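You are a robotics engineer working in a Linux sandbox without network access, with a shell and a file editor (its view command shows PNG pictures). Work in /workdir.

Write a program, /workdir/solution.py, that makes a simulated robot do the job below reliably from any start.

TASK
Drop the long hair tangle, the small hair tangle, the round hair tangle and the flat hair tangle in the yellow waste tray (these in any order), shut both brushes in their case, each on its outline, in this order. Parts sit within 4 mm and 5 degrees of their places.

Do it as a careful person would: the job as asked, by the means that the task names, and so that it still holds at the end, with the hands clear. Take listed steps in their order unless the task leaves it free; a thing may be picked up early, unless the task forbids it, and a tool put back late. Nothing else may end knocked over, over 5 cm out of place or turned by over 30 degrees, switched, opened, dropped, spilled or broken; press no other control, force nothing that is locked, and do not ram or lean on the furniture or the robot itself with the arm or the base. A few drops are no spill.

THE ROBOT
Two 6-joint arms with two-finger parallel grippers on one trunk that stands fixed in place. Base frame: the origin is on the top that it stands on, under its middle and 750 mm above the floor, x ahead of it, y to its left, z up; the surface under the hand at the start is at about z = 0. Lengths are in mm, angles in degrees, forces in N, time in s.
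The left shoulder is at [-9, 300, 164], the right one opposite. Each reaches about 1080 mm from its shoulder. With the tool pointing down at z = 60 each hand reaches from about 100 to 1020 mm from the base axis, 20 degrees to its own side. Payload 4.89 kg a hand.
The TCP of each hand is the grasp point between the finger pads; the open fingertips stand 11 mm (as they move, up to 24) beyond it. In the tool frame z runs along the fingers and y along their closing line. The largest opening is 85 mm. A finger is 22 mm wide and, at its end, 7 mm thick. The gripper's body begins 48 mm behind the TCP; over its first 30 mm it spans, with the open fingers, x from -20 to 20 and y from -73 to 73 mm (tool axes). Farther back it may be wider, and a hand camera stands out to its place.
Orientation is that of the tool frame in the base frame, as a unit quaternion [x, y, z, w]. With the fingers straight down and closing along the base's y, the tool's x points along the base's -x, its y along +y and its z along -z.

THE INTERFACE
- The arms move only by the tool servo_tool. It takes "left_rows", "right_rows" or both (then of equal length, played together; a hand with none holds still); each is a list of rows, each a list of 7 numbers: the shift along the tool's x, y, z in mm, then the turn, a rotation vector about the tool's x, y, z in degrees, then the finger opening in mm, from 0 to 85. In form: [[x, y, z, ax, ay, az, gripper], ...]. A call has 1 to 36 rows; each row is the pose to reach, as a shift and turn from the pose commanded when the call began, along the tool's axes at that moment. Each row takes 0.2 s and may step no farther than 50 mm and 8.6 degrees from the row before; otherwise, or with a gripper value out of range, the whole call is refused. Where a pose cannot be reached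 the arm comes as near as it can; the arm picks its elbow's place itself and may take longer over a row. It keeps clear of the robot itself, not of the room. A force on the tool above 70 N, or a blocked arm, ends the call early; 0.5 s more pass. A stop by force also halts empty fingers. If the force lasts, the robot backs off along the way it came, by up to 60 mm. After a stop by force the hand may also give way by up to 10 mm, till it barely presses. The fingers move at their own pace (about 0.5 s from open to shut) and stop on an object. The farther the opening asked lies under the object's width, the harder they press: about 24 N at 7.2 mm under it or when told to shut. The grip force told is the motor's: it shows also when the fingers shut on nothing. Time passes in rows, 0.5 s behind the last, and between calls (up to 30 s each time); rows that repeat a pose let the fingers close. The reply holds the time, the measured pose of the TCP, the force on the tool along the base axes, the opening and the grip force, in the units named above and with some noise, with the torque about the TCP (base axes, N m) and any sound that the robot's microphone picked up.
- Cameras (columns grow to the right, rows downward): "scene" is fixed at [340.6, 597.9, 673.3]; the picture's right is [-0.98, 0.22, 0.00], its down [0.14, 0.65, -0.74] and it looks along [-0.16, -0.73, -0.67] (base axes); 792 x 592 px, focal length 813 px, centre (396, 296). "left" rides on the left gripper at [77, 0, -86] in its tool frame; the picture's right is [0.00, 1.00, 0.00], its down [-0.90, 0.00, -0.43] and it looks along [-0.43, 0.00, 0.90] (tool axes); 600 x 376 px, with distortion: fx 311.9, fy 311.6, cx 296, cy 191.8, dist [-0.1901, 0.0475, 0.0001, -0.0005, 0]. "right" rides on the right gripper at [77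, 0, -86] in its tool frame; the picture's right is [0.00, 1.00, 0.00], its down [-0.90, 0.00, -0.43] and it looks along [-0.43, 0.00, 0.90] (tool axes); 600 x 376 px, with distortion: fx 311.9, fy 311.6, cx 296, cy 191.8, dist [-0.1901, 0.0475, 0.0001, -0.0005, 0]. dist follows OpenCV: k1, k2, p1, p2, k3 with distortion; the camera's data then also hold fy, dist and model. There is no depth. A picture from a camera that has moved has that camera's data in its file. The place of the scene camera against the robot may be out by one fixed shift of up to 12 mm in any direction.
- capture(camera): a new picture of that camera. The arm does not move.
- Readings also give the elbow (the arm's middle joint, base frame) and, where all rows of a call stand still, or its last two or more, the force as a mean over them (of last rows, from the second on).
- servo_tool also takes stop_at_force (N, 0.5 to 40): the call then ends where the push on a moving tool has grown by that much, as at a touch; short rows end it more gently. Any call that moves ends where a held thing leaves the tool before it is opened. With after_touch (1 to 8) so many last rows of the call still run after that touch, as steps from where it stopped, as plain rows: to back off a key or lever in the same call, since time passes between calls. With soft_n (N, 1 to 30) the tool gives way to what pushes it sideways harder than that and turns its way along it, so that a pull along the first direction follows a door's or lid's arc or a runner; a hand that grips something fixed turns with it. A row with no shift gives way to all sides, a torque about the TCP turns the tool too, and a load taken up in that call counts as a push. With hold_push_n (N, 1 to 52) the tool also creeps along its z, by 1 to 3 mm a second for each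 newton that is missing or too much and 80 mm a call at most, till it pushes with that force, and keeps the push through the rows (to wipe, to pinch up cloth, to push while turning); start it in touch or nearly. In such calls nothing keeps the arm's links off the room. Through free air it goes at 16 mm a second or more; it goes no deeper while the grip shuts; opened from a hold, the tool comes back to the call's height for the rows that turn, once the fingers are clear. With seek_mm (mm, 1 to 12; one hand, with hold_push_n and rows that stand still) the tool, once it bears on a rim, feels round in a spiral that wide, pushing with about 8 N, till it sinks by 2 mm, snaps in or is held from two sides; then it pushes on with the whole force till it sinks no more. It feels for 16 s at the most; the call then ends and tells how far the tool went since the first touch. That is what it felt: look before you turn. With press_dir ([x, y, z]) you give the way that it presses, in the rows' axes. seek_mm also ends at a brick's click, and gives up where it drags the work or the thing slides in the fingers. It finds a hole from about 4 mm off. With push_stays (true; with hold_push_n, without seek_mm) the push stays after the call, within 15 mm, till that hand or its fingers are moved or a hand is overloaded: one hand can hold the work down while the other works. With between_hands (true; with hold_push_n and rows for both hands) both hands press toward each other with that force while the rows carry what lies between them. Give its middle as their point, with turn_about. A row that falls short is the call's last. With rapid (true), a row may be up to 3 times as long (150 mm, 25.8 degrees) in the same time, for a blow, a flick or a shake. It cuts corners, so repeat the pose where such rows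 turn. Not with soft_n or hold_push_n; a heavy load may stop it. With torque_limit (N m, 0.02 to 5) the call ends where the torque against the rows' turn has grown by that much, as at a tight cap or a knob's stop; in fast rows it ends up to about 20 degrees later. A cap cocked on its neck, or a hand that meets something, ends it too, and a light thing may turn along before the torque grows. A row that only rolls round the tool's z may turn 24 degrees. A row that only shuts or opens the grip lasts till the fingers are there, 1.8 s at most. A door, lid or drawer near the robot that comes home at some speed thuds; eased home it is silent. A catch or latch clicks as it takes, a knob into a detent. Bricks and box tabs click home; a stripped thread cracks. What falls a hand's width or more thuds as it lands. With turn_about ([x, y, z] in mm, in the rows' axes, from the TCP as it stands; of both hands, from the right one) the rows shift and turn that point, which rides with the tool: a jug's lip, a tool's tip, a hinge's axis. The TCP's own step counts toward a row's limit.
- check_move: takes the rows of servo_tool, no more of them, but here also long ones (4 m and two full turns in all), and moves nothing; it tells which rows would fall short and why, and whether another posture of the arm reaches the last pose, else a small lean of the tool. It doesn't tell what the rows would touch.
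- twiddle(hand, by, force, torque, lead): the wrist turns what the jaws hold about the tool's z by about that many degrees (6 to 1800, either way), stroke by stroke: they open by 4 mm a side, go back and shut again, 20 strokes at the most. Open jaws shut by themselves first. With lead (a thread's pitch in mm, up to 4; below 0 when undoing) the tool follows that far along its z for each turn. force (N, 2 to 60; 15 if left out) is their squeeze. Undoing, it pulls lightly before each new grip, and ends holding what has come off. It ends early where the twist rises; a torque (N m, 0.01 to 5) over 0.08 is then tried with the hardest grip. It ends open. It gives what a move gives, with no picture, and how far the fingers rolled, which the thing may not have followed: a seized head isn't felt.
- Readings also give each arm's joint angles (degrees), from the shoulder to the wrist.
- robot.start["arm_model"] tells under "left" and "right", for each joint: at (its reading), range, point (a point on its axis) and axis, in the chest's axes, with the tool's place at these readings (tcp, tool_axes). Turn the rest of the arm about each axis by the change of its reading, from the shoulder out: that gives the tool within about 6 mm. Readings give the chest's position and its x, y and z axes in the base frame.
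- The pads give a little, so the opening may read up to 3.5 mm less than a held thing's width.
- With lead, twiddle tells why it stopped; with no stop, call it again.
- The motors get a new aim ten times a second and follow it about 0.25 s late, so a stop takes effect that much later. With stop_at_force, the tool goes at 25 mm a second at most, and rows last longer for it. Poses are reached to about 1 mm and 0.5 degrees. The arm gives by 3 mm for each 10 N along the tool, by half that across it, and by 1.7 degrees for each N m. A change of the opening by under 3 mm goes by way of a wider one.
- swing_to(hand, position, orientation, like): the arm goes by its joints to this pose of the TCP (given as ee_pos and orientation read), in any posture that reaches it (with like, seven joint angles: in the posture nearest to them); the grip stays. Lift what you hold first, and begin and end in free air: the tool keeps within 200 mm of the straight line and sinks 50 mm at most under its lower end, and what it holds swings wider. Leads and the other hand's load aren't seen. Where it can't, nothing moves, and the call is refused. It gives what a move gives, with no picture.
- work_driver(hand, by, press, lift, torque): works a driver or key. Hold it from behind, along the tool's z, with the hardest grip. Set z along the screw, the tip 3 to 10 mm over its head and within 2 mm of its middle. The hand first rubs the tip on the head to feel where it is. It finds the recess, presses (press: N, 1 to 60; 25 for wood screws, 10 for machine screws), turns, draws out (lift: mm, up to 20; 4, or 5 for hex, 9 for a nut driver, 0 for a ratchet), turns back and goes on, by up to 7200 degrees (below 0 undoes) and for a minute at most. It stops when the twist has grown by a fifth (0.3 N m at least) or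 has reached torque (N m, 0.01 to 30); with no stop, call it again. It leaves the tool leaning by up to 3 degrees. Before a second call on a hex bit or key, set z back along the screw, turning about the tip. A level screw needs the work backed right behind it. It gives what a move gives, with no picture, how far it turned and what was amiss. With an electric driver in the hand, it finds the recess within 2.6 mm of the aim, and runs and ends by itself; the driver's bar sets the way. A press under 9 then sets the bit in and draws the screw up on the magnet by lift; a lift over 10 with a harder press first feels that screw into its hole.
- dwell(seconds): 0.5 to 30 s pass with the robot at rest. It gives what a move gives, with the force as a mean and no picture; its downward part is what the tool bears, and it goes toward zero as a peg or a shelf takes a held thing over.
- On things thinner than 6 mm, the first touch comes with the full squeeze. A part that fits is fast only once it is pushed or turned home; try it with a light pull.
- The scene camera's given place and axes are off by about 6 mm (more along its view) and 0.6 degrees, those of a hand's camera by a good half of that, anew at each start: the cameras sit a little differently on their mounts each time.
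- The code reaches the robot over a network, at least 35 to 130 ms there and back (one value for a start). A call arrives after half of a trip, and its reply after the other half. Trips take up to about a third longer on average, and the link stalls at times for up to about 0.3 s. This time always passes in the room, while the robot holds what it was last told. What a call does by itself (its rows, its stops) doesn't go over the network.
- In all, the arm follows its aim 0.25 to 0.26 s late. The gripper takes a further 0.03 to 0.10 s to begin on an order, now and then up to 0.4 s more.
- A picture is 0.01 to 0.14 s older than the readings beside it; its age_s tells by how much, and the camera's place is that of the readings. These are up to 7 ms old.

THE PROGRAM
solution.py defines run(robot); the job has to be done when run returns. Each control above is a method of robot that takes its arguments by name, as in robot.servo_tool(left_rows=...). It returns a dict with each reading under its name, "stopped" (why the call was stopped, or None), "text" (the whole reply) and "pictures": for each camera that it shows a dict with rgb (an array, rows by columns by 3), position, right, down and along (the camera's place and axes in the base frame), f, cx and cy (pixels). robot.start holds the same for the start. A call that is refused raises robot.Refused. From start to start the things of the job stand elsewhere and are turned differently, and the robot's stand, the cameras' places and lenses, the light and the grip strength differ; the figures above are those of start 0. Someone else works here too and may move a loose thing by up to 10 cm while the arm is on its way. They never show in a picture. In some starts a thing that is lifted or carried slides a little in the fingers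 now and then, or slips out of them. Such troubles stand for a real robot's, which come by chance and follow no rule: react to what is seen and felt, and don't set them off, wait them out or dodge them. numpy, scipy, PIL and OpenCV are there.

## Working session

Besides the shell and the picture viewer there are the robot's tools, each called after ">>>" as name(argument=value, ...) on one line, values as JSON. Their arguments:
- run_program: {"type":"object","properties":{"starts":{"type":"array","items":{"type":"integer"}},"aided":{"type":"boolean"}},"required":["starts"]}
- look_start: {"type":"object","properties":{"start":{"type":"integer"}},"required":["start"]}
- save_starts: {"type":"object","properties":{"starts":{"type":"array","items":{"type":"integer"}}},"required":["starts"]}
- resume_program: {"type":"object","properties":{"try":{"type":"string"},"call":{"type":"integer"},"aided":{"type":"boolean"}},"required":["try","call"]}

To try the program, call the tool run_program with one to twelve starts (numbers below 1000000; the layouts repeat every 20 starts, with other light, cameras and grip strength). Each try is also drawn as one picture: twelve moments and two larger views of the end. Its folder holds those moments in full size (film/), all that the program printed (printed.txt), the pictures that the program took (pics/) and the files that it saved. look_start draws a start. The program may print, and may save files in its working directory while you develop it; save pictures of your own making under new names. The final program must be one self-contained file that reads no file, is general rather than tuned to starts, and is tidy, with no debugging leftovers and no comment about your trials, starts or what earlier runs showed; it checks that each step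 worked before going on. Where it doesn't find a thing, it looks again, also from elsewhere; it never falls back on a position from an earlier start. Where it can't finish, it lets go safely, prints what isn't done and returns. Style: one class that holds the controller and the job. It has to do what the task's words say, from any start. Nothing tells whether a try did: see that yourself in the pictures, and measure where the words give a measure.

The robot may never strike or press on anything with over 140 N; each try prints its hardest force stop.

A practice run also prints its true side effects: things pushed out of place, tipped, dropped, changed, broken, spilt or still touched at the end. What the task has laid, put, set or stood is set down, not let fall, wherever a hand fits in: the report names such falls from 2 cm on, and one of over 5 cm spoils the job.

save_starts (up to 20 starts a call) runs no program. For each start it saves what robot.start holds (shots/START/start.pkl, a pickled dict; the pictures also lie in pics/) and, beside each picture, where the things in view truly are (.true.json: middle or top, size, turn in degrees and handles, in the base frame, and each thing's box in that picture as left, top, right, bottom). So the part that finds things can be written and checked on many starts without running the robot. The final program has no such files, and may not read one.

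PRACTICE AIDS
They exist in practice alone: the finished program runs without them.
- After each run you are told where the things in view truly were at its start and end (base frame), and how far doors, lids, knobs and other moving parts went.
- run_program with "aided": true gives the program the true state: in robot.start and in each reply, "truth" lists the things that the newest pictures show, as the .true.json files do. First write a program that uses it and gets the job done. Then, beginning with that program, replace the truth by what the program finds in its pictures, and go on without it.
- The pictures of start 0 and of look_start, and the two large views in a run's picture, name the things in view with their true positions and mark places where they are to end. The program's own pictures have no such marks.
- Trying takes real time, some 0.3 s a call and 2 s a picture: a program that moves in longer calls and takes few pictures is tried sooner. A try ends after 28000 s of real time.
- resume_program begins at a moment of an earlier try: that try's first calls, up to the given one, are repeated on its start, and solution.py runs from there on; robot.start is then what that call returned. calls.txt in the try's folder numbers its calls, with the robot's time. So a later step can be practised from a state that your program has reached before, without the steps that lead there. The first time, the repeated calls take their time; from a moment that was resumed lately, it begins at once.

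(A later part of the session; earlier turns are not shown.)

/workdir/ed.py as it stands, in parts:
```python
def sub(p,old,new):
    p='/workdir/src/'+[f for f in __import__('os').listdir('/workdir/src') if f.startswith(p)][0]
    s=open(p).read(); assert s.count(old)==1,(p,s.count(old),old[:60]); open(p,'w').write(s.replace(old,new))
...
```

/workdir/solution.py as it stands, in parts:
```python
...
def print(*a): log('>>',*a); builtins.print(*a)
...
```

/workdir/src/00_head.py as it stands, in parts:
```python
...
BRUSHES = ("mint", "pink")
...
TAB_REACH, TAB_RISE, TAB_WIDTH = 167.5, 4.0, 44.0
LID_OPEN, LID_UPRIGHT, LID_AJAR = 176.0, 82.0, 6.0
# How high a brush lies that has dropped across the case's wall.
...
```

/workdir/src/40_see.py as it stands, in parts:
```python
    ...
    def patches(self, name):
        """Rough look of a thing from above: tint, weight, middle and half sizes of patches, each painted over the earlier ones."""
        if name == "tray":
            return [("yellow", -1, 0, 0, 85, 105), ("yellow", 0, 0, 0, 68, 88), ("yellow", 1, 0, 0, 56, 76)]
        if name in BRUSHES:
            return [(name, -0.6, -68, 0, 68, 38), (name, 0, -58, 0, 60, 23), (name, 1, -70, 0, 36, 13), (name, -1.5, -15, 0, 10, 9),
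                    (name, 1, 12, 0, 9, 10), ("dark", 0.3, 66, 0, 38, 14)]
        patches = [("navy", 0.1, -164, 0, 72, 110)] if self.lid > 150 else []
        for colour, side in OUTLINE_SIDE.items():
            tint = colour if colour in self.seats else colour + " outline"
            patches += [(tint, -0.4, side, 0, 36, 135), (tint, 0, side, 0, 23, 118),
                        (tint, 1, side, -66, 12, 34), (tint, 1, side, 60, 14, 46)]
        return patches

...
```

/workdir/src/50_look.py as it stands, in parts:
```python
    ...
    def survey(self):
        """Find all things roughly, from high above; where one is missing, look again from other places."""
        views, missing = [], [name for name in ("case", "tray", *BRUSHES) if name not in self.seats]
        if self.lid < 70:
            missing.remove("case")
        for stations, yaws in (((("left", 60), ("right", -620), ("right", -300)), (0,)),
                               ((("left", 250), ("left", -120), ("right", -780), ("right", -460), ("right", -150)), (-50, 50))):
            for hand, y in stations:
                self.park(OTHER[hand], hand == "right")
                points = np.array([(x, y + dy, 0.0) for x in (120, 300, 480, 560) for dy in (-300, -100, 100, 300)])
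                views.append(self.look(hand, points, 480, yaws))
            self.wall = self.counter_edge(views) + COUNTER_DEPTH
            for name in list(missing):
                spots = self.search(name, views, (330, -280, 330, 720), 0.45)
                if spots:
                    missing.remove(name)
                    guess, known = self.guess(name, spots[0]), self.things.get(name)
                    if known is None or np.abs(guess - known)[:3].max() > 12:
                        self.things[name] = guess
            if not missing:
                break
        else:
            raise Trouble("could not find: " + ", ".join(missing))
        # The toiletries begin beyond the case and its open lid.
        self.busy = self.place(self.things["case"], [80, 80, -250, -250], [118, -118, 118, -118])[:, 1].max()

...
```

View /workdir/v/a.png

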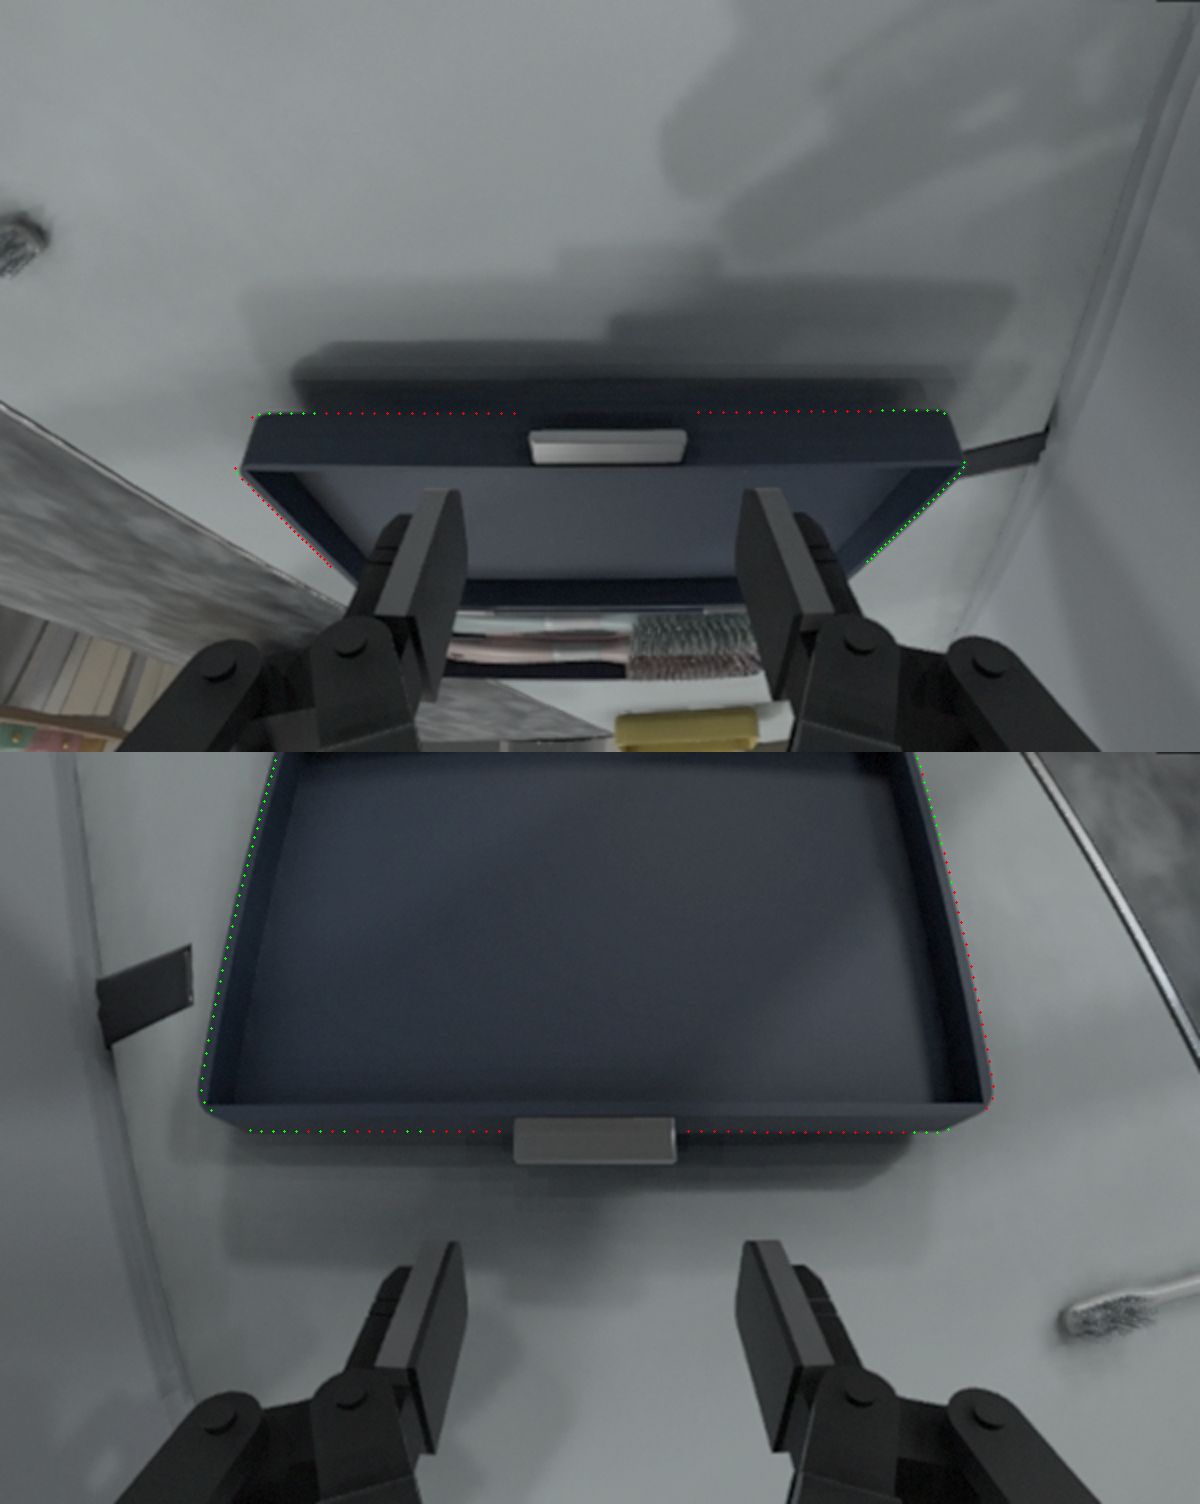

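```bash
cd /workdir && cat ed.py hard.py; cat hard2.log | tail; cat dry2.py | head -80
```

```text
def sub(p,old,new):
    p='/workdir/src/'+[f for f in __import__('os').listdir('/workdir/src') if f.startswith(p)][0]
    s=open(p).read(); assert s.count(old)==1,(p,s.count(old),old[:60]); open(p,'w').write(s.replace(old,new))
def between(p,a,b,new):
    p='/workdir/src/'+[f for f in __import__('os').listdir('/workdir/src') if f.startswith(p)][0]
    s=open(p).read(); i=s.index(a); j=s.index(b,i) if b else len(s); open(p,'w').write(s[:i]+new+s[j:])
"""collect hard route queries from dry runs with jittered layouts"""
from dry2 import *
import copy,pickle
class H(Dry):
    def grow_trees(s,*a):
        s.used=True; return super().grow_trees(*a)
    def route(s,hand,p,R,opening,*a,**k):
        s.used=False; t=time.process_time(); st=dict(things={k:v.copy() for k,v in s.things.items()},seats=dict(s.seats),aim=dict(s.aim),opening=dict(s.opening),load=dict(s.load),carried=s.carried,wall=s.wall,busy=s.busy); ok=True
        try: return super().route(hand,p,R,opening,*a,**k)
        except S.Trouble: ok=False; raise
        finally:
            if s.used or not ok: s.hard.append((st,(hand,p,R,opening),ok,time.process_time()-t,'/'.join(names()[2:4])))
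def one2(a):
    lay,seed=a; b=H(lay); b.hard=[]; rng=np.random.default_rng(1000*seed+lay); b.rng=np.random.default_rng(seed)
    for n in b.W: b.W[n][:3]+=rng.normal(0,1,3)*(JIT,JIT,JIT/2)
    o=io.StringIO()
    with contextlib.redirect_stdout(o): b.run()
    print(lay,seed,' '.join(b.notes),[(h[4],h[2],round(h[3])) for h in b.hard if h[3]>3 or not h[2]],' '.join(dict.fromkeys(o.getvalue().replace('The job is done.','ok').split('\n')))[:200],flush=True)
    return [(lay,)+h for h in b.hard]
JIT=float(sys.argv[1])
if __name__=='__main__':
    from multiprocessing import Pool
    jobs=[(l,int(s)) for s in sys.argv[3].split(',') for l in (list(map(int,sys.argv[4:])) or range(20))]
    with Pool(2) as pool: pickle.dump(sum(pool.map(one2,jobs,1),[]),open(sys.argv[2],'wb'))
10 6 sto sto [] ok 
11 6 lay sto sto [] ok 
12 6 sto sto [] ok 
13 6  [] Setback: found no way to slide the mint brush clear. Giving up: too many setbacks. Not done: 4 of the tangles were not seen to land in the tray; the mint brush is not on its outline; the pink brush is
14 6 sto sto [] ok 
15 6 sto sto [] ok 
16 6 sto sto [] ok 
17 6  [] Setback: found no better place for the mint brush. Giving up: too many setbacks. Not done: 4 of the tangles were not seen to land in the tray; the mint brush is not on its outline; the pink brush is n
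18 6 sto sto [] ok 
done
"""kinematic dry run with a world model; usage: python dry2.py MOVE(0/1) seed layouts..."""
import os; os.environ['OMP_NUM_THREADS']=os.environ['OPENBLAS_NUM_THREADS']='1'
import sys,time,io,contextlib
from off import *
from scipy.spatial.transform import Rotation as Rot
RUNS={0:'025_start60000',1:'019_start21',2:'019_start22',3:'019_start23',**{k:f'020_start{1000+k}' for k in range(4,12)},**{k:f'021_start{50000+k}' for k in range(12,20)}}
def names():
    f=sys._getframe(1); n=[]
    while f: n.append(f.f_code.co_name); f=f.f_back
    return n
class Dry(S.BrushJob):
    def __init__(s,lay):
        super().__init__(Fake(lay)); M=[m for m in meta(RUNS[lay]) if m['tag'].startswith('clean')][0]
        s.W={k:v.copy() for k,v in M['things'].items()}; s.true_wall=M['wall']; s.hair={'mint':[41,80],'pink':[44,87]}; s.t=0; s.least=(99,''); s.notes=[]; s.plan_t=0; s.mate=(999,'')
    def snap(s,hand): return dict(camera=hand)
    def counter_edge(s,v): return s.true_wall-400
    def search(s,name,*a): return [tuple(s.W[name][:3])]
    def fit(s,name,views,pose,*a,**k):
        if name==s.carried: return pose,200,1
        return s.W['case' if name=='outlines' else name].copy(),1000,1
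    def agreement(s,name,views,pose,*a): return 200,float(np.abs(s.W['case' if name=='lid' else name]-pose)[:3].max()<5)
    def end_for_end(s,*a): return False
    def hair_on(s,c,v): return list(s.hair[c])
    def hair_in_tray(s,v): return 100
    def pluck(s,c,a): super().pluck(c,a); s.hair[c].pop()
    def let_go(s,hand): s.W[s.carried]=s.things[s.carried].copy(); s.notes.append([n for n in names() if n in('slide_clear','lay_elsewhere','set_aside','stow')][0][:3]); super().let_go(hand)
    def swing_lid(s,corner,ends): super().swing_lid(corner,ends); s.W['case']=s.things['case'].copy(); s.clicked=s.lid==0
    def take_hold(s,c,hand,*g): s.w=S.GRIP_WIDTH[g[-1]]; super().take_hold(c,hand,*g)
    def route(s,*a,**k):
        t=time.process_time()
        try: return super().route(*a,**k)
        finally: s.plan_t=max(s.plan_t,time.process_time()-t)
    def play(s,hand,poses,openings=None,**o):
        poses=list(poses); w=s.opening[hand] if openings is None else list(openings)[-1]; n=names(); prev=s.aim[hand]
        for p,R in poses:
            assert np.linalg.norm(p-prev[0])<50 and np.degrees(Rot.from_matrix(prev[1].T@R).magnitude())<8.6,n; prev=p,R
        if n[1]=='travel':
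            q=s.joints(hand,np.array([x[0] for x in poses]),np.array([x[1] for x in poses]))[0]; c,r=s.body(hand,q,w,berth=0)
            g=min((s.box_gap(c[:,18:],box)-r[18:]).min() for k,box in s.obstacles() if k!='counter'); s.least=min(s.least,(round(g),n[2]))
        mate=S.HANDS[hand=='left']; q=s.joints(hand,np.array([x[0] for x in poses]),np.array([x[1] for x in poses]))[0]
        s.mate=min(s.mate,(round(s.gap(*s.body(hand,q,w),*s.body(mate,s.angles(mate))).min()),n[2]))
        p,R=poses[-1]
        if 'hold_push_n' in o: p=p-5*S.UP
        s.t+=0.2*len(poses)+0.6; s.aim[hand]=p,R; s.opening[hand]=w
        if w==0 and (('take_hold' in n and 'travel' not in n) or s.load[hand] is not None): w=s.w
        if 'swing_lid' in n and w==41: w=44
        s.now.update({hand+'_ee_pos':p,hand+'_orientation':Rot.from_matrix(R).as_quat(),hand+'_grip_width':w})
    def shove(s,rng):
        s.things,s.wall,s.busy=s.W,s.true_wall,1e4; busy=s.place(s.W['case'],[80,80,-250,-250],[118,-118,118,-118])[:,1].max()
        while True:
            n=rng.choice(['case','case','tray','mint','pink']); old=s.W[n].copy(); d=np.append(s.heading(rng.uniform(0,360))[:2]*rng.uniform(50,100),(rng.uniform(-20,20),0,0)); s.W[n]=old+d
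            ext={'case':((-250,80),(-118,118)),'tray':((-60,60),(-80,80))}.get(n,((-112,112),(-20,20)))
            pts=s.place(s.W[n],*np.meshgrid(np.linspace(*ext[0],15),np.linspace(*ext[1],9))).reshape(-1,3)
            if pts[:,0].max()<s.wall-10 and pts[:,1].max()<busy+50 and np.hypot(pts[:,0],pts[:,1]).min()>80 and np.hypot(pts[:,0],abs(pts[:,1])-300).min()>110 and s.W[n][0]>s.wall-400 and all(s.box_gap(pts,b).min()>5 for k,b in s.obstacles() if k not in(n,'counter')): break
            s.W[n]=old
        s.things={}; s.busy=250; return f'{n} {d[:3].round()} -> {s.W[n][:3].round()}'
def one(a):
    lay,move,seed=a; b=Dry(lay); what=b.shove(np.random.default_rng(100*seed+lay)) if move else ''; b.rng=np.random.default_rng(seed); t0=time.process_time(); o=io.StringIO()
    with contextlib.redirect_stdout(o): b.run()
    return f'{lay} s{seed} {what} t {b.t:.0f} cpu {time.process_time()-t0:.0f} route {b.plan_t:.1f} least {b.least} mate {b.mate} {" ".join(b.notes)} | '+' '.join(dict.fromkeys(o.getvalue().replace('The job is done.','ok').split('\n')))[:260]
if __name__=='__main__':
    from multiprocessing import Pool
    jobs=[(l,int(sys.argv[1]),int(s)) for s in sys.argv[2].split(',') for l in (list(map(int,sys.argv[3:])) or range(20))]
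    with Pool(2) as pool:
        for r in pool.imap(one,jobs): print(r,flush=True)
```

```bash
cd /workdir && python3 - <<'E'
from ed import *
sub('50','''        views, missing = [], [name for name in ("case", "tray", *BRUSHES) if name not in self.seats]
        if self.lid < 70:
            missing.remove("case")
''','''        views, missing = [], [name for name in ("case", "tray", *BRUSHES) if name not in self.seats]
        # A raised lid hides the colours that mark the case from afar, so then only a close look can find it.
        if self.lid < LID_FLAT:
            missing.remove("case")
''')
sub('40','if self.lid > 150 else []','if self.lid >= LID_FLAT else []')
sub('00','LID_OPEN, LID_UPRIGHT, LID_AJAR = 176.0, 82.0, 6.0','LID_OPEN, LID_FLAT, LID_UPRIGHT, LID_AJAR = 176.0, 150.0, 82.0, 6.0')
E
cat gen.py | head -60; (python3 dry2.py 0 0 > d1.log 2>&1 &) ; sleep 420; cat d1.log
```

```text
"""dry runs on made-up layouts: python3 gen.py FAST MOVE from to | list"""
from dry2 import *
def pts(b,n,s):
    ext={'case':((-80,80),(-118,118)),'lid':((-243,-80),(-118,118)),'tray':((-60,60),(-80,80))}.get(n,((-112,112),(-19,19)))
    return b.place(s,*np.meshgrid(np.linspace(*ext[0],21),np.linspace(*ext[1],13))).reshape(-1,3)
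def valid(b,W,wall,y0):
    P={n:pts(b,n,W['case' if n=='lid' else n]) for n in ('case','lid','tray','mint','pink')}
    box=lambda n:(*W[n][:3],*{'case':(80,118),'tray':(60,80)}.get(n,(112,19)),50)
    for n,p in P.items():
        if p[:,0].max()>wall-(0 if n=='lid' else 15) or p[:,1].max()>y0-25 or np.hypot(p[:,0],p[:,1]).min()<62 or np.hypot(p[:,0],abs(p[:,1])-300).min()<85: return False
        for m in W:
            if m!=n and (n,m)!=('lid','case') and b.box_gap(p+(0,0,1),box(m)).min()<(8 if n!='lid' else -8 if m in S.BRUSHES else 5): return False
    return True
class G(Dry):
    fast=False
    def __init__(s,seed,move=0):
        super().__init__(0); r=np.random.default_rng(seed); U=r.uniform
        s.true_wall=wall=r.choice([590,638,638]); y0=r.choice([65,65,115,115,165,165,215,265,315,365,390])
        while True:
            W=dict(case=(wall+U(-360,-160),y0+U(-365,-230),U(-215,55)),mint=(wall+U(-415,-160),y0+U(-545,-445),r.normal(0,12)),pink=(wall+U(-400,-160),y0+U(-645,-600),r.normal(0,12)),tray=(wall+U(-325,-135),y0+U(-820,-755),U(-120,-60)))
            W={n:np.array([*v,0,176*(n=='case')],float) for n,v in W.items()}
            if valid(s,W,wall,y0): break
        s.what=''
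        while move:
            n=r.choice(['case','tray','mint','pink']); d=np.append(s.heading(U(0,360))[:2]*U(40,100),(U(-15,15),0,0)); V=dict(W,**{n:W[n]+d})
            if valid(s,V,wall,y0) and V[n][0]>wall-420: W=V; s.what=str(n); break
        s.W=W; s.rng=np.random.default_rng(seed)
    def drag(s,name,goal):
        ok=super().drag(name,goal)
        if ok: s.W[name]=goal.copy(); s.notes.append('drag-'+name)
        return ok
    def route(s,hand,p,R,*a,**k):
        if not s.fast: return super().route(hand,p,R,*a,**k)
        s.aim[hand]=p,R; return []
    def attempt(s,*a,tries=5): return super().attempt(*a,tries=2 if s.fast else tries)
    def ready(b):
        b.things={k:v.copy() for k,v in b.W.items()}; b.wall=b.true_wall; b.busy=b.place(b.things["case"], [80, 80, -250, -250], [118, -118, 118, -118])[:, 1].max(); return b
def one3(a):
    seed,move,fast=a; b=G(seed,move); b.fast=fast; o=io.StringIO(); t0=time.process_time()
    with contextlib.redirect_stdout(o): b.run()
    return f'{seed} {b.what} cpu {time.process_time()-t0:.0f} route {b.plan_t:.0f} {" ".join(b.notes)} | '+' '.join(dict.fromkeys(o.getvalue().replace('The job is done.','ok').replace('Setback: ','').split('Giving up')[0].split('\n')))[:200]
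if __name__=='__main__':
    from multiprocessing import Pool
    seeds=list(map(int,sys.argv[3].split(','))) if len(sys.argv)==4 else range(int(sys.argv[3]),int(sys.argv[4]))
    with Pool(2) as pool:
        for r in pool.imap_unordered(one3,[(s,int(sys.argv[2]),int(sys.argv[1])) for s in seeds]): print(r,flush=True)
0 s0  t 367 cpu 26 route 3.1 least (22, 'carry') mate (27, 'hold_down') sto sto | ok 
1 s0  t 358 cpu 24 route 1.3 least (22, 'carry') mate (12, 'hold_down') sto sto | ok 
2 s0  t 361 cpu 30 route 5.2 least (22, 'carry') mate (11, 'swing_lid') sto sto | ok 
3 s0  t 346 cpu 22 route 0.1 least (22, 'carry') mate (26, 'hold_down') sto sto | ok 
4 s0  t 416 cpu 86 route 0.1 least (22, 'carry') mate (21, 'pinch') lay lay sto sto | ok 
5 s0  t 387 cpu 41 route 0.3 least (22, 'carry') mate (26, 'hold_down') lay sto sto | ok 
6 s0  t 366 cpu 21 route 0.1 least (22, 'carry') mate (13, 'pinch') sto sto | ok 
7 s0  t 379 cpu 34 route 1.7 least (22, 'carry') mate (22, 'pinch') lay sto sto | ok 
8 s0  t 376 cpu 30 route 0.4 least (22, 'carry') mate (22, 'hold_down') lay sto sto | ok 
9 s0  t 369 cpu 25 route 2.0 least (22, 'carry') mate (23, 'hold_down') sto sto | ok 
10 s0  t 382 cpu 24 route 1.5 least (22, 'carry') mate (4, 'take_hold') sto sto | ok 
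11 s0  t 393 cpu 42 route 2.0 least (22, 'carry') mate (17, 'hold_down') lay sto sto | ok 
12 s0  t 365 cpu 19 route 1.7 least (22, 'carry') mate (11, 'pinch') sto sto | ok 
13 s0  t 383 cpu 44 route 6.0 least (22, 'carry') mate (13, 'pinch') sli sto sto | ok 
14 s0  t 358 cpu 18 route 0.1 least (22, 'carry') mate (17, 'hold_down') sto sto | ok 
15 s0  t 353 cpu 25 route 2.2 least (22, 'carry') mate (25, 'hold_down') sto sto | ok 
16 s0  t 358 cpu 25 route 4.3 least (22, 'carry') mate (22, 'hold_down') sto sto | ok 
17 s0  t 378 cpu 28 route 0.1 least (22, 'carry') mate (12, 'pinch') lay sto sto | ok 
18 s0  t 366 cpu 22 route 0.1 least (22, 'carry') mate (26, 'pinch') sto sto | ok 
19 s0  t 360 cpu 22 route 0.1 least (22, 'carry') mate (26, 'hold_down') sto sto | ok 
```

```bash
cd /workdir && cat mkfinal.sh && sh mkfinal.sh && python3 - <<'E'
import ast,re
s=open('solution.py').read()
t=ast.parse(s)
print(len(s.splitlines()),'lines; long:',[i+1 for i,l in enumerate(s.splitlines()) if len(l)>140])
cls=[n for n in t.body if isinstance(n,ast.ClassDef) and n.name=='BrushJob'][0]
for f in cls.body:
    if isinstance(f,ast.FunctionDef) and len(re.findall(r'\.%s\b'%f.name,s))==0: print('unused method',f.name)
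for n in t.body:
    if isinstance(n,ast.Assign):
        for x in ast.walk(n.targets[0]):
            if isinstance(x,ast.Name) and len(re.findall(r'\b%s\b'%x.id,s))<2: print('unused const',x.id)
for f in ast.walk(t):
    if isinstance(f,ast.FunctionDef):
        st={x.id for x in ast.walk(f) if isinstance(x,ast.Name) and isinstance(x.ctx,ast.Store)}|{a.arg for a in f.args.args}
        ld={x.id for x in ast.walk(f) if isinstance(x,ast.Name) and isinstance(x.ctx,ast.Load)}
        u=st-ld-{'_','self','cls'}
        if u: print(f.name,'unused',u)
for a in set(re.findall(r'self\.(\w+)',s)):
    if len(re.findall(r'self\.%s\b'%a,s))<2 and 'def '+a not in s: print('attr once',a)
print(re.findall(r'open\(|pickle|truth|start \d|debug|TODO',s))
E
(python3 hard.py 3 hard3.pkl 1,2,3 > hard3.log 2>&1 &)
```

```text
cat src/[0-9]*.py > solution.py
1485 lines; long: []
unused method __init__
[]
```

>>> run_program(starts=[70013,70014,70015,70016,70017,70018,70019,70020,70021,70022], aided=false)

```text
start 70013: the program ran to its end; ended at 471 s after 196 calls; force stops 0; side effects: none; picture: runs/044_start70013/film.png
truly, at the start (base frame, mm): long hair tangle middle [450.0, -498.0, 32.0]; waste tray top [434.0, -694.0, 4.0], turned -117.0 degrees; small hair tangle middle [491.0, -487.0, 32.0]; round hair tangle middle [371.0, -331.0, 32.0]; flat hair tangle middle [334.0, -347.0, 32.0]; brush case middle [319.0, -119.0, 12.0], turned 51.0 degrees; mint hairbrush middle [296.0, -359.0, 14.0], turned 19.0 degrees; pink hairbrush middle [411.0, -520.0, 14.0], turned 22.0 degrees; old toothbrush middle [260.0, 115.0, 8.0], turned -10.0 degrees; yellow waste tray middle [434.0, -694.0, 18.0], turned -117.0 degrees; brush-cleaning rake middle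 [251.0, 180.0, 7.0], turned 10.0 degrees; brush case lid middle [215.0, -246.0, 15.0], turned to 176.0 degrees (shut 0.0, open 176.0); lilac hairbrush middle [306.0, 260.0, 14.0], turned 3.0 degrees
truly, at the end (base frame, mm): long hair tangle middle [397.0, -693.0, 9.0]; waste tray top [434.0, -694.0, 4.0], turned -117.0 degrees; small hair tangle middle [485.0, -678.0, 8.0]; round hair tangle middle [456.0, -732.0, 9.0]; flat hair tangle middle [416.0, -661.0, 8.0]; brush case middle [321.0, -116.0, 12.0], turned 52.0 degrees; yellow waste tray middle [434.0, -694.0, 18.0], turned -117.0 degrees; lilac hairbrush middle [306.0, 260.0, 14.0], turned 3.0 degrees
truly, parts that move: brush case lid turns from 0 (shut) to 176 (open) degrees: 176 at the start, -0 to 176 on the way, -0 at the end; hair dryer switch slides from 0 (shut) to 24 (open) mm: -0 at the start, -0 to -0 on the way, -0 at the end; top right table drawer slides from 0 (shut) to 344 (open) mm: 0 at the start, 0 to 0 on the way, 0 at the end; middle right table drawer slides from 0 (shut) to 344 (open) mm: 0 at the start, 0 to 0 on the way, 0 at the end
The job is done.

start 70014: the program ran to its end; ended at 404 s after 183 calls; force stops 0; side effects: none; picture: runs/044_start70014/film.png
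truly, at the start (base frame, mm): long hair tangle middle [434.0, -544.0, 32.0]; waste tray top [455.0, -714.0, 4.0], turned -65.0 degrees; small hair tangle middle [476.0, -550.0, 32.0]; round hair tangle middle [525.0, -473.0, 32.0]; flat hair tangle middle [486.0, -476.0, 32.0]; brush case middle [403.0, -254.0, 12.0], turned -30.0 degrees; mint hairbrush middle [445.0, -474.0, 14.0], turned 0.0 degrees; pink hairbrush middle [389.0, -549.0, 14.0], turned 0.0 degrees; yellow waste tray middle [455.0, -714.0, 18.0], turned -65.0 degrees; brush case lid middle [261.0, -172.0, 15.0], turned to 176.0 degrees (shut 0.0, open 176.0); old toothbrush middle [260.0, 65.0, 8.0], turned -10.0 degrees; brush-cleaning rake middle [251.0, 130.0, 7.0], turned 10.0 degrees; lilac hairbrush middle [306.0, 210.0, 14.0], turned 3.0 degrees; plastic cup middle [405.0, 300.0, 50.0], turned -90.0 degrees
truly, at the end (base frame, mm): long hair tangle middle [435.0, -747.0, 9.0]; waste tray top [455.0, -714.0, 4.0], turned -65.0 degrees; small hair tangle middle [481.0, -694.0, 8.0]; round hair tangle middle [495.0, -723.0, 9.0]; flat hair tangle middle [416.0, -708.0, 8.0]; brush case middle [410.0, -255.0, 12.0], turned -30.0 degrees; plastic cup middle [405.0, 300.0, 50.0], turned -90.0 degrees; yellow waste tray middle [455.0, -714.0, 18.0], turned -65.0 degrees; spray bottle middle [440.0, 545.0, 135.0], turned 0.0 degrees; hair dryer middle [467.0, 412.0, 35.0], turned -90.0 degrees; lilac hairbrush middle [306.0, 210.0, 14.0], turned 3.0 degrees
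truly, parts that move: brush case lid turns from 0 (shut) to 176 (open) degrees: 176 at the start, -0 to 176 on the way, -0 at the end; hair dryer switch slides from 0 (shut) to 24 (open) mm: -0 at the start, -0 to -0 on the way, -0 at the end
The job is done.

start 70015: the program ran to its end; ended at 441 s after 200 calls; force stops 0; side effects: none; picture: runs/044_start70015/film.png
truly, at the start (base frame, mm): long hair tangle middle [363.0, -292.0, 32.0]; waste tray top [440.0, -483.0, 4.0], turned -80.0 degrees; small hair tangle middle [405.0, -294.0, 32.0]; round hair tangle middle [557.0, -186.0, 32.0]; flat hair tangle middle [517.0, -188.0, 32.0]; brush case middle [360.0, 36.0, 12.0], turned -6.0 degrees; mint hairbrush middle [477.0, -185.0, 14.0], turned -2.0 degrees; pink hairbrush middle [319.0, -301.0, 14.0], turned 5.0 degrees; yellow waste tray middle [440.0, -483.0, 18.0], turned -80.0 degrees
truly, at the end (base frame, mm): long hair tangle middle [410.0, -508.0, 9.0]; waste tray top [440.0, -483.0, 4.0], turned -80.0 degrees; small hair tangle middle [464.0, -458.0, 8.0]; round hair tangle middle [475.0, -500.0, 9.0]; flat hair tangle middle [400.0, -466.0, 8.0]; brush case middle [367.0, 39.0, 12.0], turned -6.0 degrees; old toothbrush middle [260.0, 315.0, 8.0], turned -10.0 degrees; lilac hairbrush middle [306.0, 460.0, 14.0], turned 3.0 degrees; brush-cleaning rake middle [251.0, 380.0, 7.0], turned 10.0 degrees; plastic cup middle [405.0, 550.0, 50.0], turned -90.0 degrees
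truly, parts that move: brush case lid turns from 0 (shut) to 176 (open) degrees: 176 at the start, -0 to 176 on the way, -0 at the end; centre table drawer slides from 0 (shut) to 344 (open) mm: 0 at the start, 0 to 0 on the way, 0 at the end; top right table drawer slides from 0 (shut) to 344 (open) mm: 0 at the start, 0 to 0 on the way, 0 at the end
The job is done.

start 70016: the program ran to its end; ended at 423 s after 183 calls; force stops 0; side effects: none; picture: runs/044_start70016/film.png
truly, at the start (base frame, mm): long hair tangle middle [456.0, -470.0, 32.0]; waste tray top [435.0, -629.0, 4.0], turned -102.0 degrees; small hair tangle middle [499.0, -472.0, 32.0]; round hair tangle middle [418.0, -362.0, 32.0]; flat hair tangle middle [380.0, -372.0, 32.0]; brush case middle [384.0, -175.0, 12.0], turned -83.0 degrees; mint hairbrush middle [340.0, -377.0, 14.0], turned 10.0 degrees; pink hairbrush middle [412.0, -478.0, 14.0], turned 4.0 degrees; brush case lid middle [364.0, -12.0, 15.0], turned to 176.0 degrees (shut 0.0, open 176.0); yellow waste tray middle [435.0, -629.0, 18.0], turned -102.0 degrees; old toothbrush middle [260.0, 165.0, 8.0], turned -10.0 degrees
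truly, at the end (base frame, mm): long hair tangle middle [399.0, -641.0, 9.0]; waste tray top [435.0, -629.0, 4.0], turned -102.0 degrees; small hair tangle middle [466.0, -618.0, 8.0]; round hair tangle middle [466.0, -661.0, 9.0]; flat hair tangle middle [405.0, -599.0, 8.0]; brush case middle [382.0, -177.0, 12.0], turned -83.0 degrees; plastic cup middle [405.0, 400.0, 50.0], turned -90.0 degrees; yellow waste tray middle [435.0, -629.0, 18.0], turned -102.0 degrees; lilac hairbrush middle [306.0, 310.0, 14.0], turned 3.0 degrees; sponge middle [250.0, 400.0, 16.0]; brush-cleaning rake middle [251.0, 230.0, 7.0], turned 10.0 degrees
truly, parts that move: brush case lid turns from 0 (shut) to 176 (open) degrees: 176 at the start, -0 to 176 on the way, -0 at the end
The job is done.

start 70017: the program ran to its end; ended at 444 s after 195 calls; force stops 0; side effects: none; picture: runs/044_start70017/film.png
truly, at the start (base frame, mm): long hair tangle middle [405.0, -569.0, 32.0]; waste tray top [361.0, -701.0, 4.0], turned -103.0 degrees; small hair tangle middle [446.0, -580.0, 32.0]; round hair tangle middle [339.0, -483.0, 32.0]; flat hair tangle middle [299.0, -484.0, 32.0]; brush case middle [398.0, -296.0, 12.0], turned -110.0 degrees; mint hairbrush middle [259.0, -481.0, 14.0], turned -1.0 degrees; pink hairbrush middle [360.0, -568.0, 14.0], turned -7.0 degrees; brush case lid middle [455.0, -143.0, 15.0], turned to 176.0 degrees (shut 0.0, open 176.0); old toothbrush middle [260.0, 65.0, 8.0], turned -10.0 degrees; brush-cleaning rake middle [251.0, 130.0, 7.0], turned 10.0 degrees; yellow waste tray middle [361.0, -701.0, 18.0], turned -103.0 degrees; lilac hairbrush middle [306.0, 210.0, 14.0], turned 3.0 degrees; plastic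 cup middle [405.0, 300.0, 50.0], turned -90.0 degrees
truly, at the end (base frame, mm): long hair tangle middle [323.0, -713.0, 9.0]; waste tray top [361.0, -701.0, 4.0], turned -103.0 degrees; small hair tangle middle [396.0, -692.0, 8.0]; round hair tangle middle [393.0, -734.0, 12.0]; flat hair tangle middle [333.0, -671.0, 8.0]; brush case middle [399.0, -299.0, 12.0], turned -110.0 degrees; yellow waste tray middle [361.0, -701.0, 18.0], turned -103.0 degrees; plastic cup middle [405.0, 300.0, 50.0], turned -90.0 degrees; spray bottle middle [440.0, 545.0, 135.0], turned 0.0 degrees; hair dryer middle [467.0, 412.0, 35.0], turned -90.0 degrees; lilac hairbrush middle [306.0, 210.0, 14.0], turned 3.0 degrees; sponge middle [250.0, 300.0, 16.0]
truly, parts that move: brush case lid turns from 0 (shut) to 176 (open) degrees: 176 at the start, -0 to 176 on the way, -0 at the end; hair dryer switch slides from 0 (shut) to 24 (open) mm: -0 at the start, -0 to -0 on the way, -0 at the end; top right table drawer slides from 0 (shut) to 344 (open) mm: 0 at the start, 0 to 0 on the way, 0 at the end
The job is done.

start 70018: the program ran to its end; ended at 429 s after 185 calls; force stops 0; side effects: none; picture: runs/044_start70018/film.png
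truly, at the start (base frame, mm): long hair tangle middle [456.0, -363.0, 32.0]; waste tray top [487.0, -509.0, 4.0], turned -83.0 degrees; small hair tangle middle [499.0, -363.0, 32.0]; round hair tangle middle [299.0, -226.0, 32.0]; flat hair tangle middle [260.0, -220.0, 32.0]; brush case middle [465.0, -81.0, 12.0], turned -13.0 degrees; mint hairbrush middle [221.0, -210.0, 14.0], turned -13.0 degrees; pink hairbrush middle [412.0, -373.0, 14.0], turned 7.0 degrees; yellow waste tray middle [487.0, -509.0, 18.0], turned -83.0 degrees; brush case lid middle [305.0, -45.0, 15.0], turned to 176.0 degrees (shut 0.0, open 176.0)
truly, at the end (base frame, mm): long hair tangle middle [454.0, -533.0, 9.0]; waste tray top [487.0, -509.0, 4.0], turned -83.0 degrees; small hair tangle middle [528.0, -498.0, 8.0]; round hair tangle middle [524.0, -529.0, 9.0]; flat hair tangle middle [451.0, -490.0, 8.0]; brush case middle [471.0, -82.0, 12.0], turned -12.0 degrees
truly, parts that move: brush case lid turns from 0 (shut) to 176 (open) degrees: 176 at the start, -0 to 176 on the way, -0 at the end
The job is done.

start 70019: the program ran to its end; ended at 410 s after 182 calls; force stops 0; side effects: none; picture: runs/044_start70019/film.png
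truly, at the start (base frame, mm): long hair tangle middle [443.0, -337.0, 32.0]; waste tray top [416.0, -509.0, 4.0], turned -115.0 degrees; small hair tangle middle [485.0, -344.0, 32.0]; round hair tangle middle [522.0, -257.0, 32.0]; flat hair tangle middle [482.0, -256.0, 32.0]; brush case middle [356.0, -63.0, 12.0], turned -113.0 degrees; mint hairbrush middle [442.0, -251.0, 14.0], turned -5.0 degrees; pink hairbrush middle [398.0, -339.0, 14.0], turned -3.0 degrees; yellow waste tray middle [416.0, -509.0, 18.0], turned -115.0 degrees; brush case lid middle [421.0, 88.0, 15.0], turned to 176.0 degrees (shut 0.0, open 176.0)
truly, at the end (base frame, mm): long hair tangle middle [380.0, -513.0, 9.0]; waste tray top [416.0, -509.0, 4.0], turned -115.0 degrees; small hair tangle middle [460.0, -492.0, 8.0]; round hair tangle middle [437.0, -546.0, 9.0]; flat hair tangle middle [400.0, -476.0, 8.0]; brush case middle [355.0, -70.0, 12.0], turned -113.0 degrees; plastic cup middle [405.0, 500.0, 50.0], turned -90.0 degrees; lilac hairbrush middle [306.0, 410.0, 14.0], turned 3.0 degrees; yellow waste tray middle [416.0, -509.0, 18.0], turned -115.0 degrees; brush-cleaning rake middle [251.0, 330.0, 7.0], turned 10.0 degrees; old toothbrush middle [260.0, 265.0, 8.0], turned -10.0 degrees
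truly, parts that move: brush case lid turns from 0 (shut) to 176 (open) degrees: 176 at the start, -0 to 176 on the way, -0 at the end
The job is done.

start 70020: the program ran to its end; ended at 527 s after 234 calls; force stops 0; side effects: none; picture: runs/044_start70020/film.png
truly, at the start (base frame, mm): long hair tangle middle [348.0, -227.0, 32.0]; waste tray top [451.0, -403.0, 4.0], turned -88.0 degrees; small hair tangle middle [391.0, -229.0, 32.0]; round hair tangle middle [328.0, -111.0, 32.0]; flat hair tangle middle [288.0, -110.0, 32.0]; brush case middle [257.0, 91.0, 12.0], turned 173.0 degrees; mint hairbrush middle [248.0, -104.0, 14.0], turned -5.0 degrees; pink hairbrush middle [304.0, -234.0, 14.0], turned 4.0 degrees; yellow waste tray middle [451.0, -403.0, 18.0], turned -88.0 degrees; brush case lid middle [420.0, 72.0, 15.0], turned to 176.0 degrees (shut 0.0, open 176.0)
truly, at the end (base frame, mm): long hair tangle middle [421.0, -418.0, 9.0]; waste tray top [451.0, -403.0, 4.0], turned -88.0 degrees; small hair tangle middle [492.0, -366.0, 8.0]; round hair tangle middle [482.0, -427.0, 9.0]; flat hair tangle middle [418.0, -377.0, 8.0]; brush case middle [254.0, 91.0, 12.0], turned 173.0 degrees; mint hairbrush middle [289.0, 87.0, 19.0], turned -97.0 degrees; pink hairbrush middle [219.0, 96.0, 19.0], turned -97.0 degrees
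truly, parts that move: brush case lid turns from 0 (shut) to 176 (open) degrees: 176 at the start, -0 to 176 on the way, -0 at the end; centre table drawer slides from 0 (shut) to 344 (open) mm: 0 at the start, 0 to 0 on the way, 0 at the end; top right table drawer slides from 0 (shut) to 344 (open) mm: 0 at the start, 0 to 0 on the way, 0 at the end; middle right table drawer slides from 0 (shut) to 344 (open) mm: 0 at the start, 0 to 0 on the way, 0 at the end
The job is done.

start 70021: the program ran to its end; ended at 430 s after 183 calls; force stops 0; side effects: none; picture: runs/044_start70021/film.png
truly, at the start (base frame, mm): long hair tangle middle [353.0, -529.0, 32.0]; waste tray top [473.0, -689.0, 4.0], turned -112.0 degrees; small hair tangle middle [390.0, -551.0, 32.0]; round hair tangle middle [508.0, -387.0, 32.0]; flat hair tangle middle [468.0, -389.0, 32.0]; brush case middle [458.0, -193.0, 12.0], turned -48.0 degrees; mint hairbrush middle [428.0, -386.0, 14.0], turned -1.0 degrees; pink hairbrush middle [310.0, -516.0, 14.0], turned -23.0 degrees; brush case lid middle [350.0, -71.0, 15.0], turned to 176.0 degrees (shut 0.0, open 176.0); old toothbrush middle [260.0, 115.0, 8.0], turned -10.0 degrees; yellow waste tray middle [473.0, -689.0, 18.0], turned -112.0 degrees; brush-cleaning rake middle [251.0, 180.0, 7.0], turned 10.0 degrees
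truly, at the end (base frame, mm): long hair tangle middle [435.0, -696.0, 9.0]; waste tray top [473.0, -689.0, 4.0], turned -112.0 degrees; small hair tangle middle [522.0, -670.0, 8.0]; round hair tangle middle [504.0, -725.0, 12.0]; flat hair tangle middle [451.0, -652.0, 8.0]; brush case middle [467.0, -198.0, 12.0], turned -48.0 degrees; plastic cup middle [405.0, 350.0, 50.0], turned -90.0 degrees; yellow waste tray middle [473.0, -689.0, 18.0], turned -112.0 degrees; lilac hairbrush middle [306.0, 260.0, 14.0], turned 3.0 degrees; sponge middle [250.0, 350.0, 16.0]; hair dryer middle [467.0, 462.0, 35.0], turned -90.0 degrees; spray bottle middle [440.0, 595.0, 135.0], turned 0.0 degrees
truly, parts that move: brush case lid turns from 0 (shut) to 176 (open) degrees: 176 at the start, 0 to 176 on the way, -0 at the end; hair dryer switch slides from 0 (shut) to 24 (open) mm: -0 at the start, -0 to -0 on the way, -0 at the end
The job is done.

start 70022: the program ran to its end; ended at 437 s after 184 calls; force stops 0; side effects: none; picture: runs/044_start70022/film.png
truly, at the start (base frame, mm): long hair tangle middle [444.0, -281.0, 32.0]; waste tray top [287.0, -428.0, 4.0], turned -70.0 degrees; small hair tangle middle [485.0, -292.0, 32.0]; round hair tangle middle [255.0, -124.0, 32.0]; flat hair tangle middle [215.0, -119.0, 32.0]; brush case middle [299.0, 71.0, 12.0], turned -74.0 degrees; mint hairbrush middle [176.0, -110.0, 14.0], turned -11.0 degrees; pink hairbrush middle [399.0, -279.0, 14.0], turned -8.0 degrees; yellow waste tray middle [287.0, -428.0, 18.0], turned -70.0 degrees; brush case lid middle [255.0, 228.0, 15.0], turned to 176.0 degrees (shut 0.0, open 176.0)
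truly, at the end (base frame, mm): long hair tangle middle [264.0, -455.0, 9.0]; waste tray top [287.0, -428.0, 4.0], turned -70.0 degrees; small hair tangle middle [309.0, -396.0, 8.0]; round hair tangle middle [327.0, -438.0, 9.0]; flat hair tangle middle [246.0, -421.0, 8.0]; brush case middle [303.0, 69.0, 12.0], turned -74.0 degrees
truly, parts that move: brush case lid turns from 0 (shut) to 176 (open) degrees: 176 at the start, -0 to 176 on the way, -0 at the end; top right table drawer slides from 0 (shut) to 344 (open) mm: 0 at the start, 0 to 0 on the way, 0 at the end
The job is done.
```

View /workdir/runs/044_start70020/film.png

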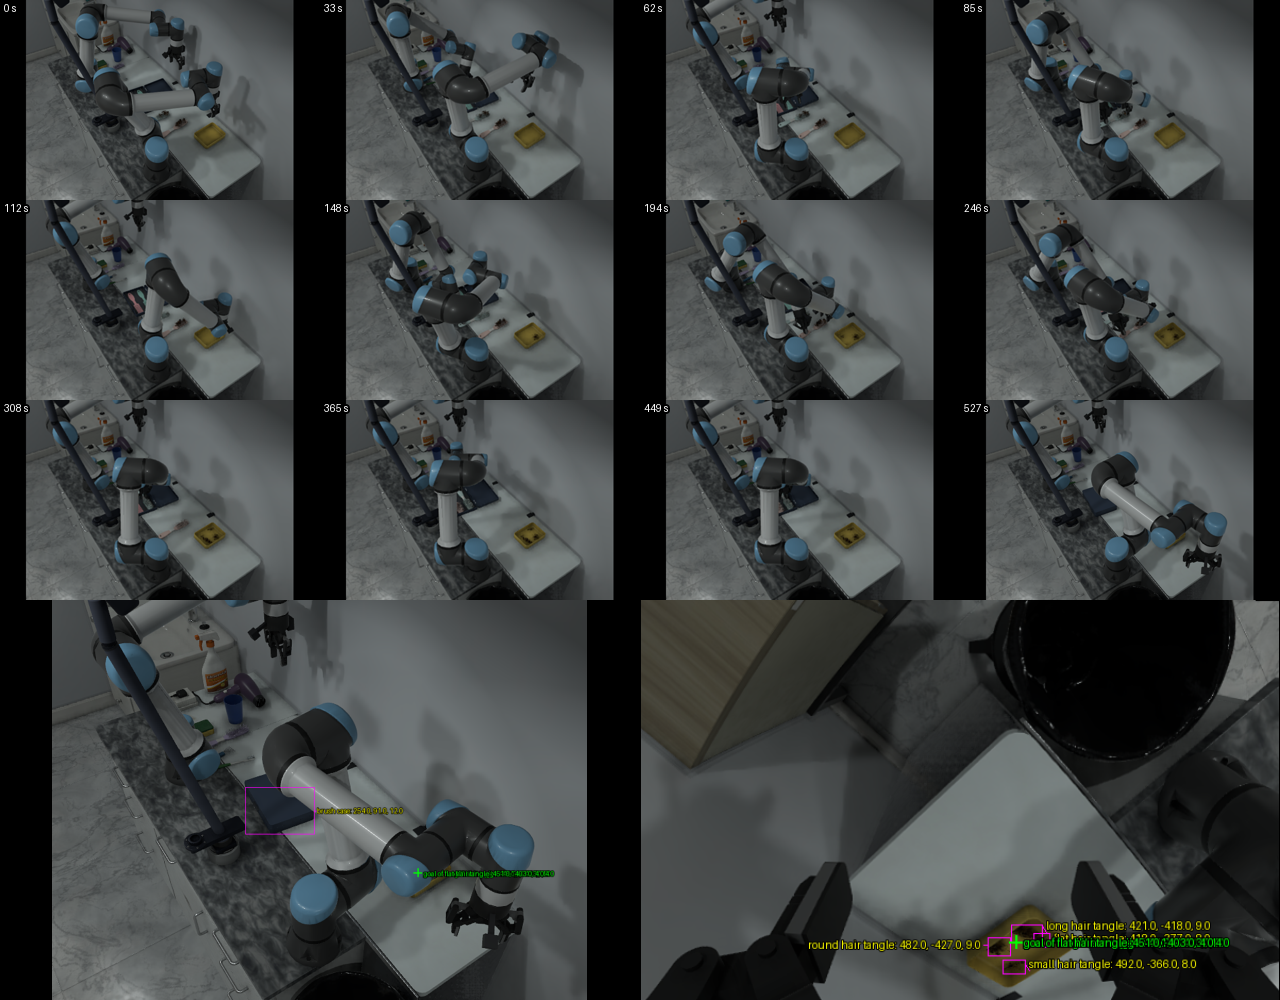

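```bash
cd /workdir; cat hard3.log; cut -c1-110 runs/044_start70020/calls.txt | awk 'NR>20' | grep -n capture | cut -c1-70 | paste - - | head -50; cat runs/044_start70020/printed.txt
```

```text
1 1 sto sto [] ok 
0 1 sto sto [('park/<lambda>', True, 7)] ok 
3 1 sto sto [] ok 
2 1 sto sto [('hold_down/pluck', True, 4), ('hold_down/pluck', True, 4)] ok 
5 1 lay sto sto [] ok 
6 1 lay sto sto [] ok 
4 1 lay lay sto sto [] ok 
7 1 lay sto sto [] ok 
8 1 lay sto sto [] ok 
9 1 sto sto [] ok 
10 1 lay sto sto [] ok 
12 1 sto sto [] ok 
11 1 lay sto sto [] ok 
14 1 lay sto sto [] ok 
13 1 sli sto sto [('hold_down/pluck', True, 5)] ok 
15 1 sto sto [] ok 
16 1 sto sto [('hold_down/pluck', True, 4)] ok 
17 1 lay sto sto [] ok 
18 1 sto sto [] ok 
19 1 sto sto [] ok 
0 2 sto sto [] ok 
1 2 sto sto [] ok 
2 2 sto sto [('hold_down/pluck', True, 5), ('hold_down/pluck', True, 3)] ok 
3 2 sto sto [] ok 
5 2 lay sto sto [] ok 
6 2 sto sto [] ok 
4 2 lay lay sto sto [('hold_down/pluck', True, 7)] ok 
8 2 lay sto sto [] ok 
7 2 sto sto [('hold_down/pluck', False, 28), ('hold_down/pluck', True, 20)] Setback: no clear way for the left hand. ok 
9 2 sto sto [] ok 
10 2 lay sto sto [] ok 
11 2 lay sto sto [] ok 
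12 2 sto sto [] ok 
14 2 sli sto sto [] ok 
13 2 sli sto sto [('hold_down/pluck', True, 4), ('hold_down/pluck', True, 6)] ok 
15 2 sto sto [] ok 
16 2 sto sto [] ok 
17 2 lay sto sto [] ok 
18 2 sto sto [] ok 
19 2 sto sto [] ok 
0 3 sto sto [] ok 
1 3 sto sto [] ok 
3 3 sto sto [] ok 
2 3 sto sto [('hold_down/pluck', True, 4)] ok 
5 3 lay sto sto [] ok 
6 3 lay sto sto [] ok 
7 3 lay sto sto [] ok 
4 3 lay lay sto sto [('hold_down/pluck', True, 29)] ok 
9 3 sto sto [('hold_down/pluck', True, 5)] ok 
8 3 lay sto sto [] ok 
10 3 sto sto [] ok 
11 3 lay sto sto [] ok 
12 3 sto sto [] ok 
14 3 sto sto [] ok 
15 3 sto sto [] ok 
13 3 sli sto sto [('hold_down/pluck', True, 10)] ok 
16 3 sto sto [('hold_down/pluck', True, 4)] ok 
17 3 lay sto sto [] ok 
18 3 sto sto [] ok 
19 3 sto sto [] ok 
1:21 49.1 s capture	4:24 62.2 s capture
7:27 77.4 s capture	18:38 106.0 s capture
25:45 117.4 s capture	27:47 121.4 s capture
30:50 131.4 s capture	41:61 159.2 s capture
48:68 170.7 s capture	50:70 174.2 s capture
52:72 176.6 s capture	55:75 186.6 s capture
66:86 213.1 s capture	73:93 223.9 s capture
75:95 228.2 s capture	78:98 238.2 s capture
89:109 266.3 s capture	96:116 277.6 s capture
98:118 280.6 s capture	100:120 283.2 s capture
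102:122 286.1 s capture	104:124 290.6 s capture
110:130 303.0 s capture	116:136 314.9 s capture
118:138 319.2 s capture	120:140 323.1 s capture
122:142 328.1 s capture	128:148 341.1 s capture
134:154 352.9 s capture	136:156 355.2 s capture
138:158 359.9 s capture	141:161 367.4 s capture
147:167 376.3 s capture	153:173 388.1 s capture
155:175 392.8 s capture	158:178 400.6 s capture
164:184 409.4 s capture	170:190 421.3 s capture
172:192 426.1 s capture	175:195 433.8 s capture
181:201 442.9 s capture	187:207 454.7 s capture
189:209 457.2 s capture	191:211 462.0 s capture
199:219 481.2 s capture	203:223 494.5 s capture
211:231 515.3 s capture	
The job is done.
```

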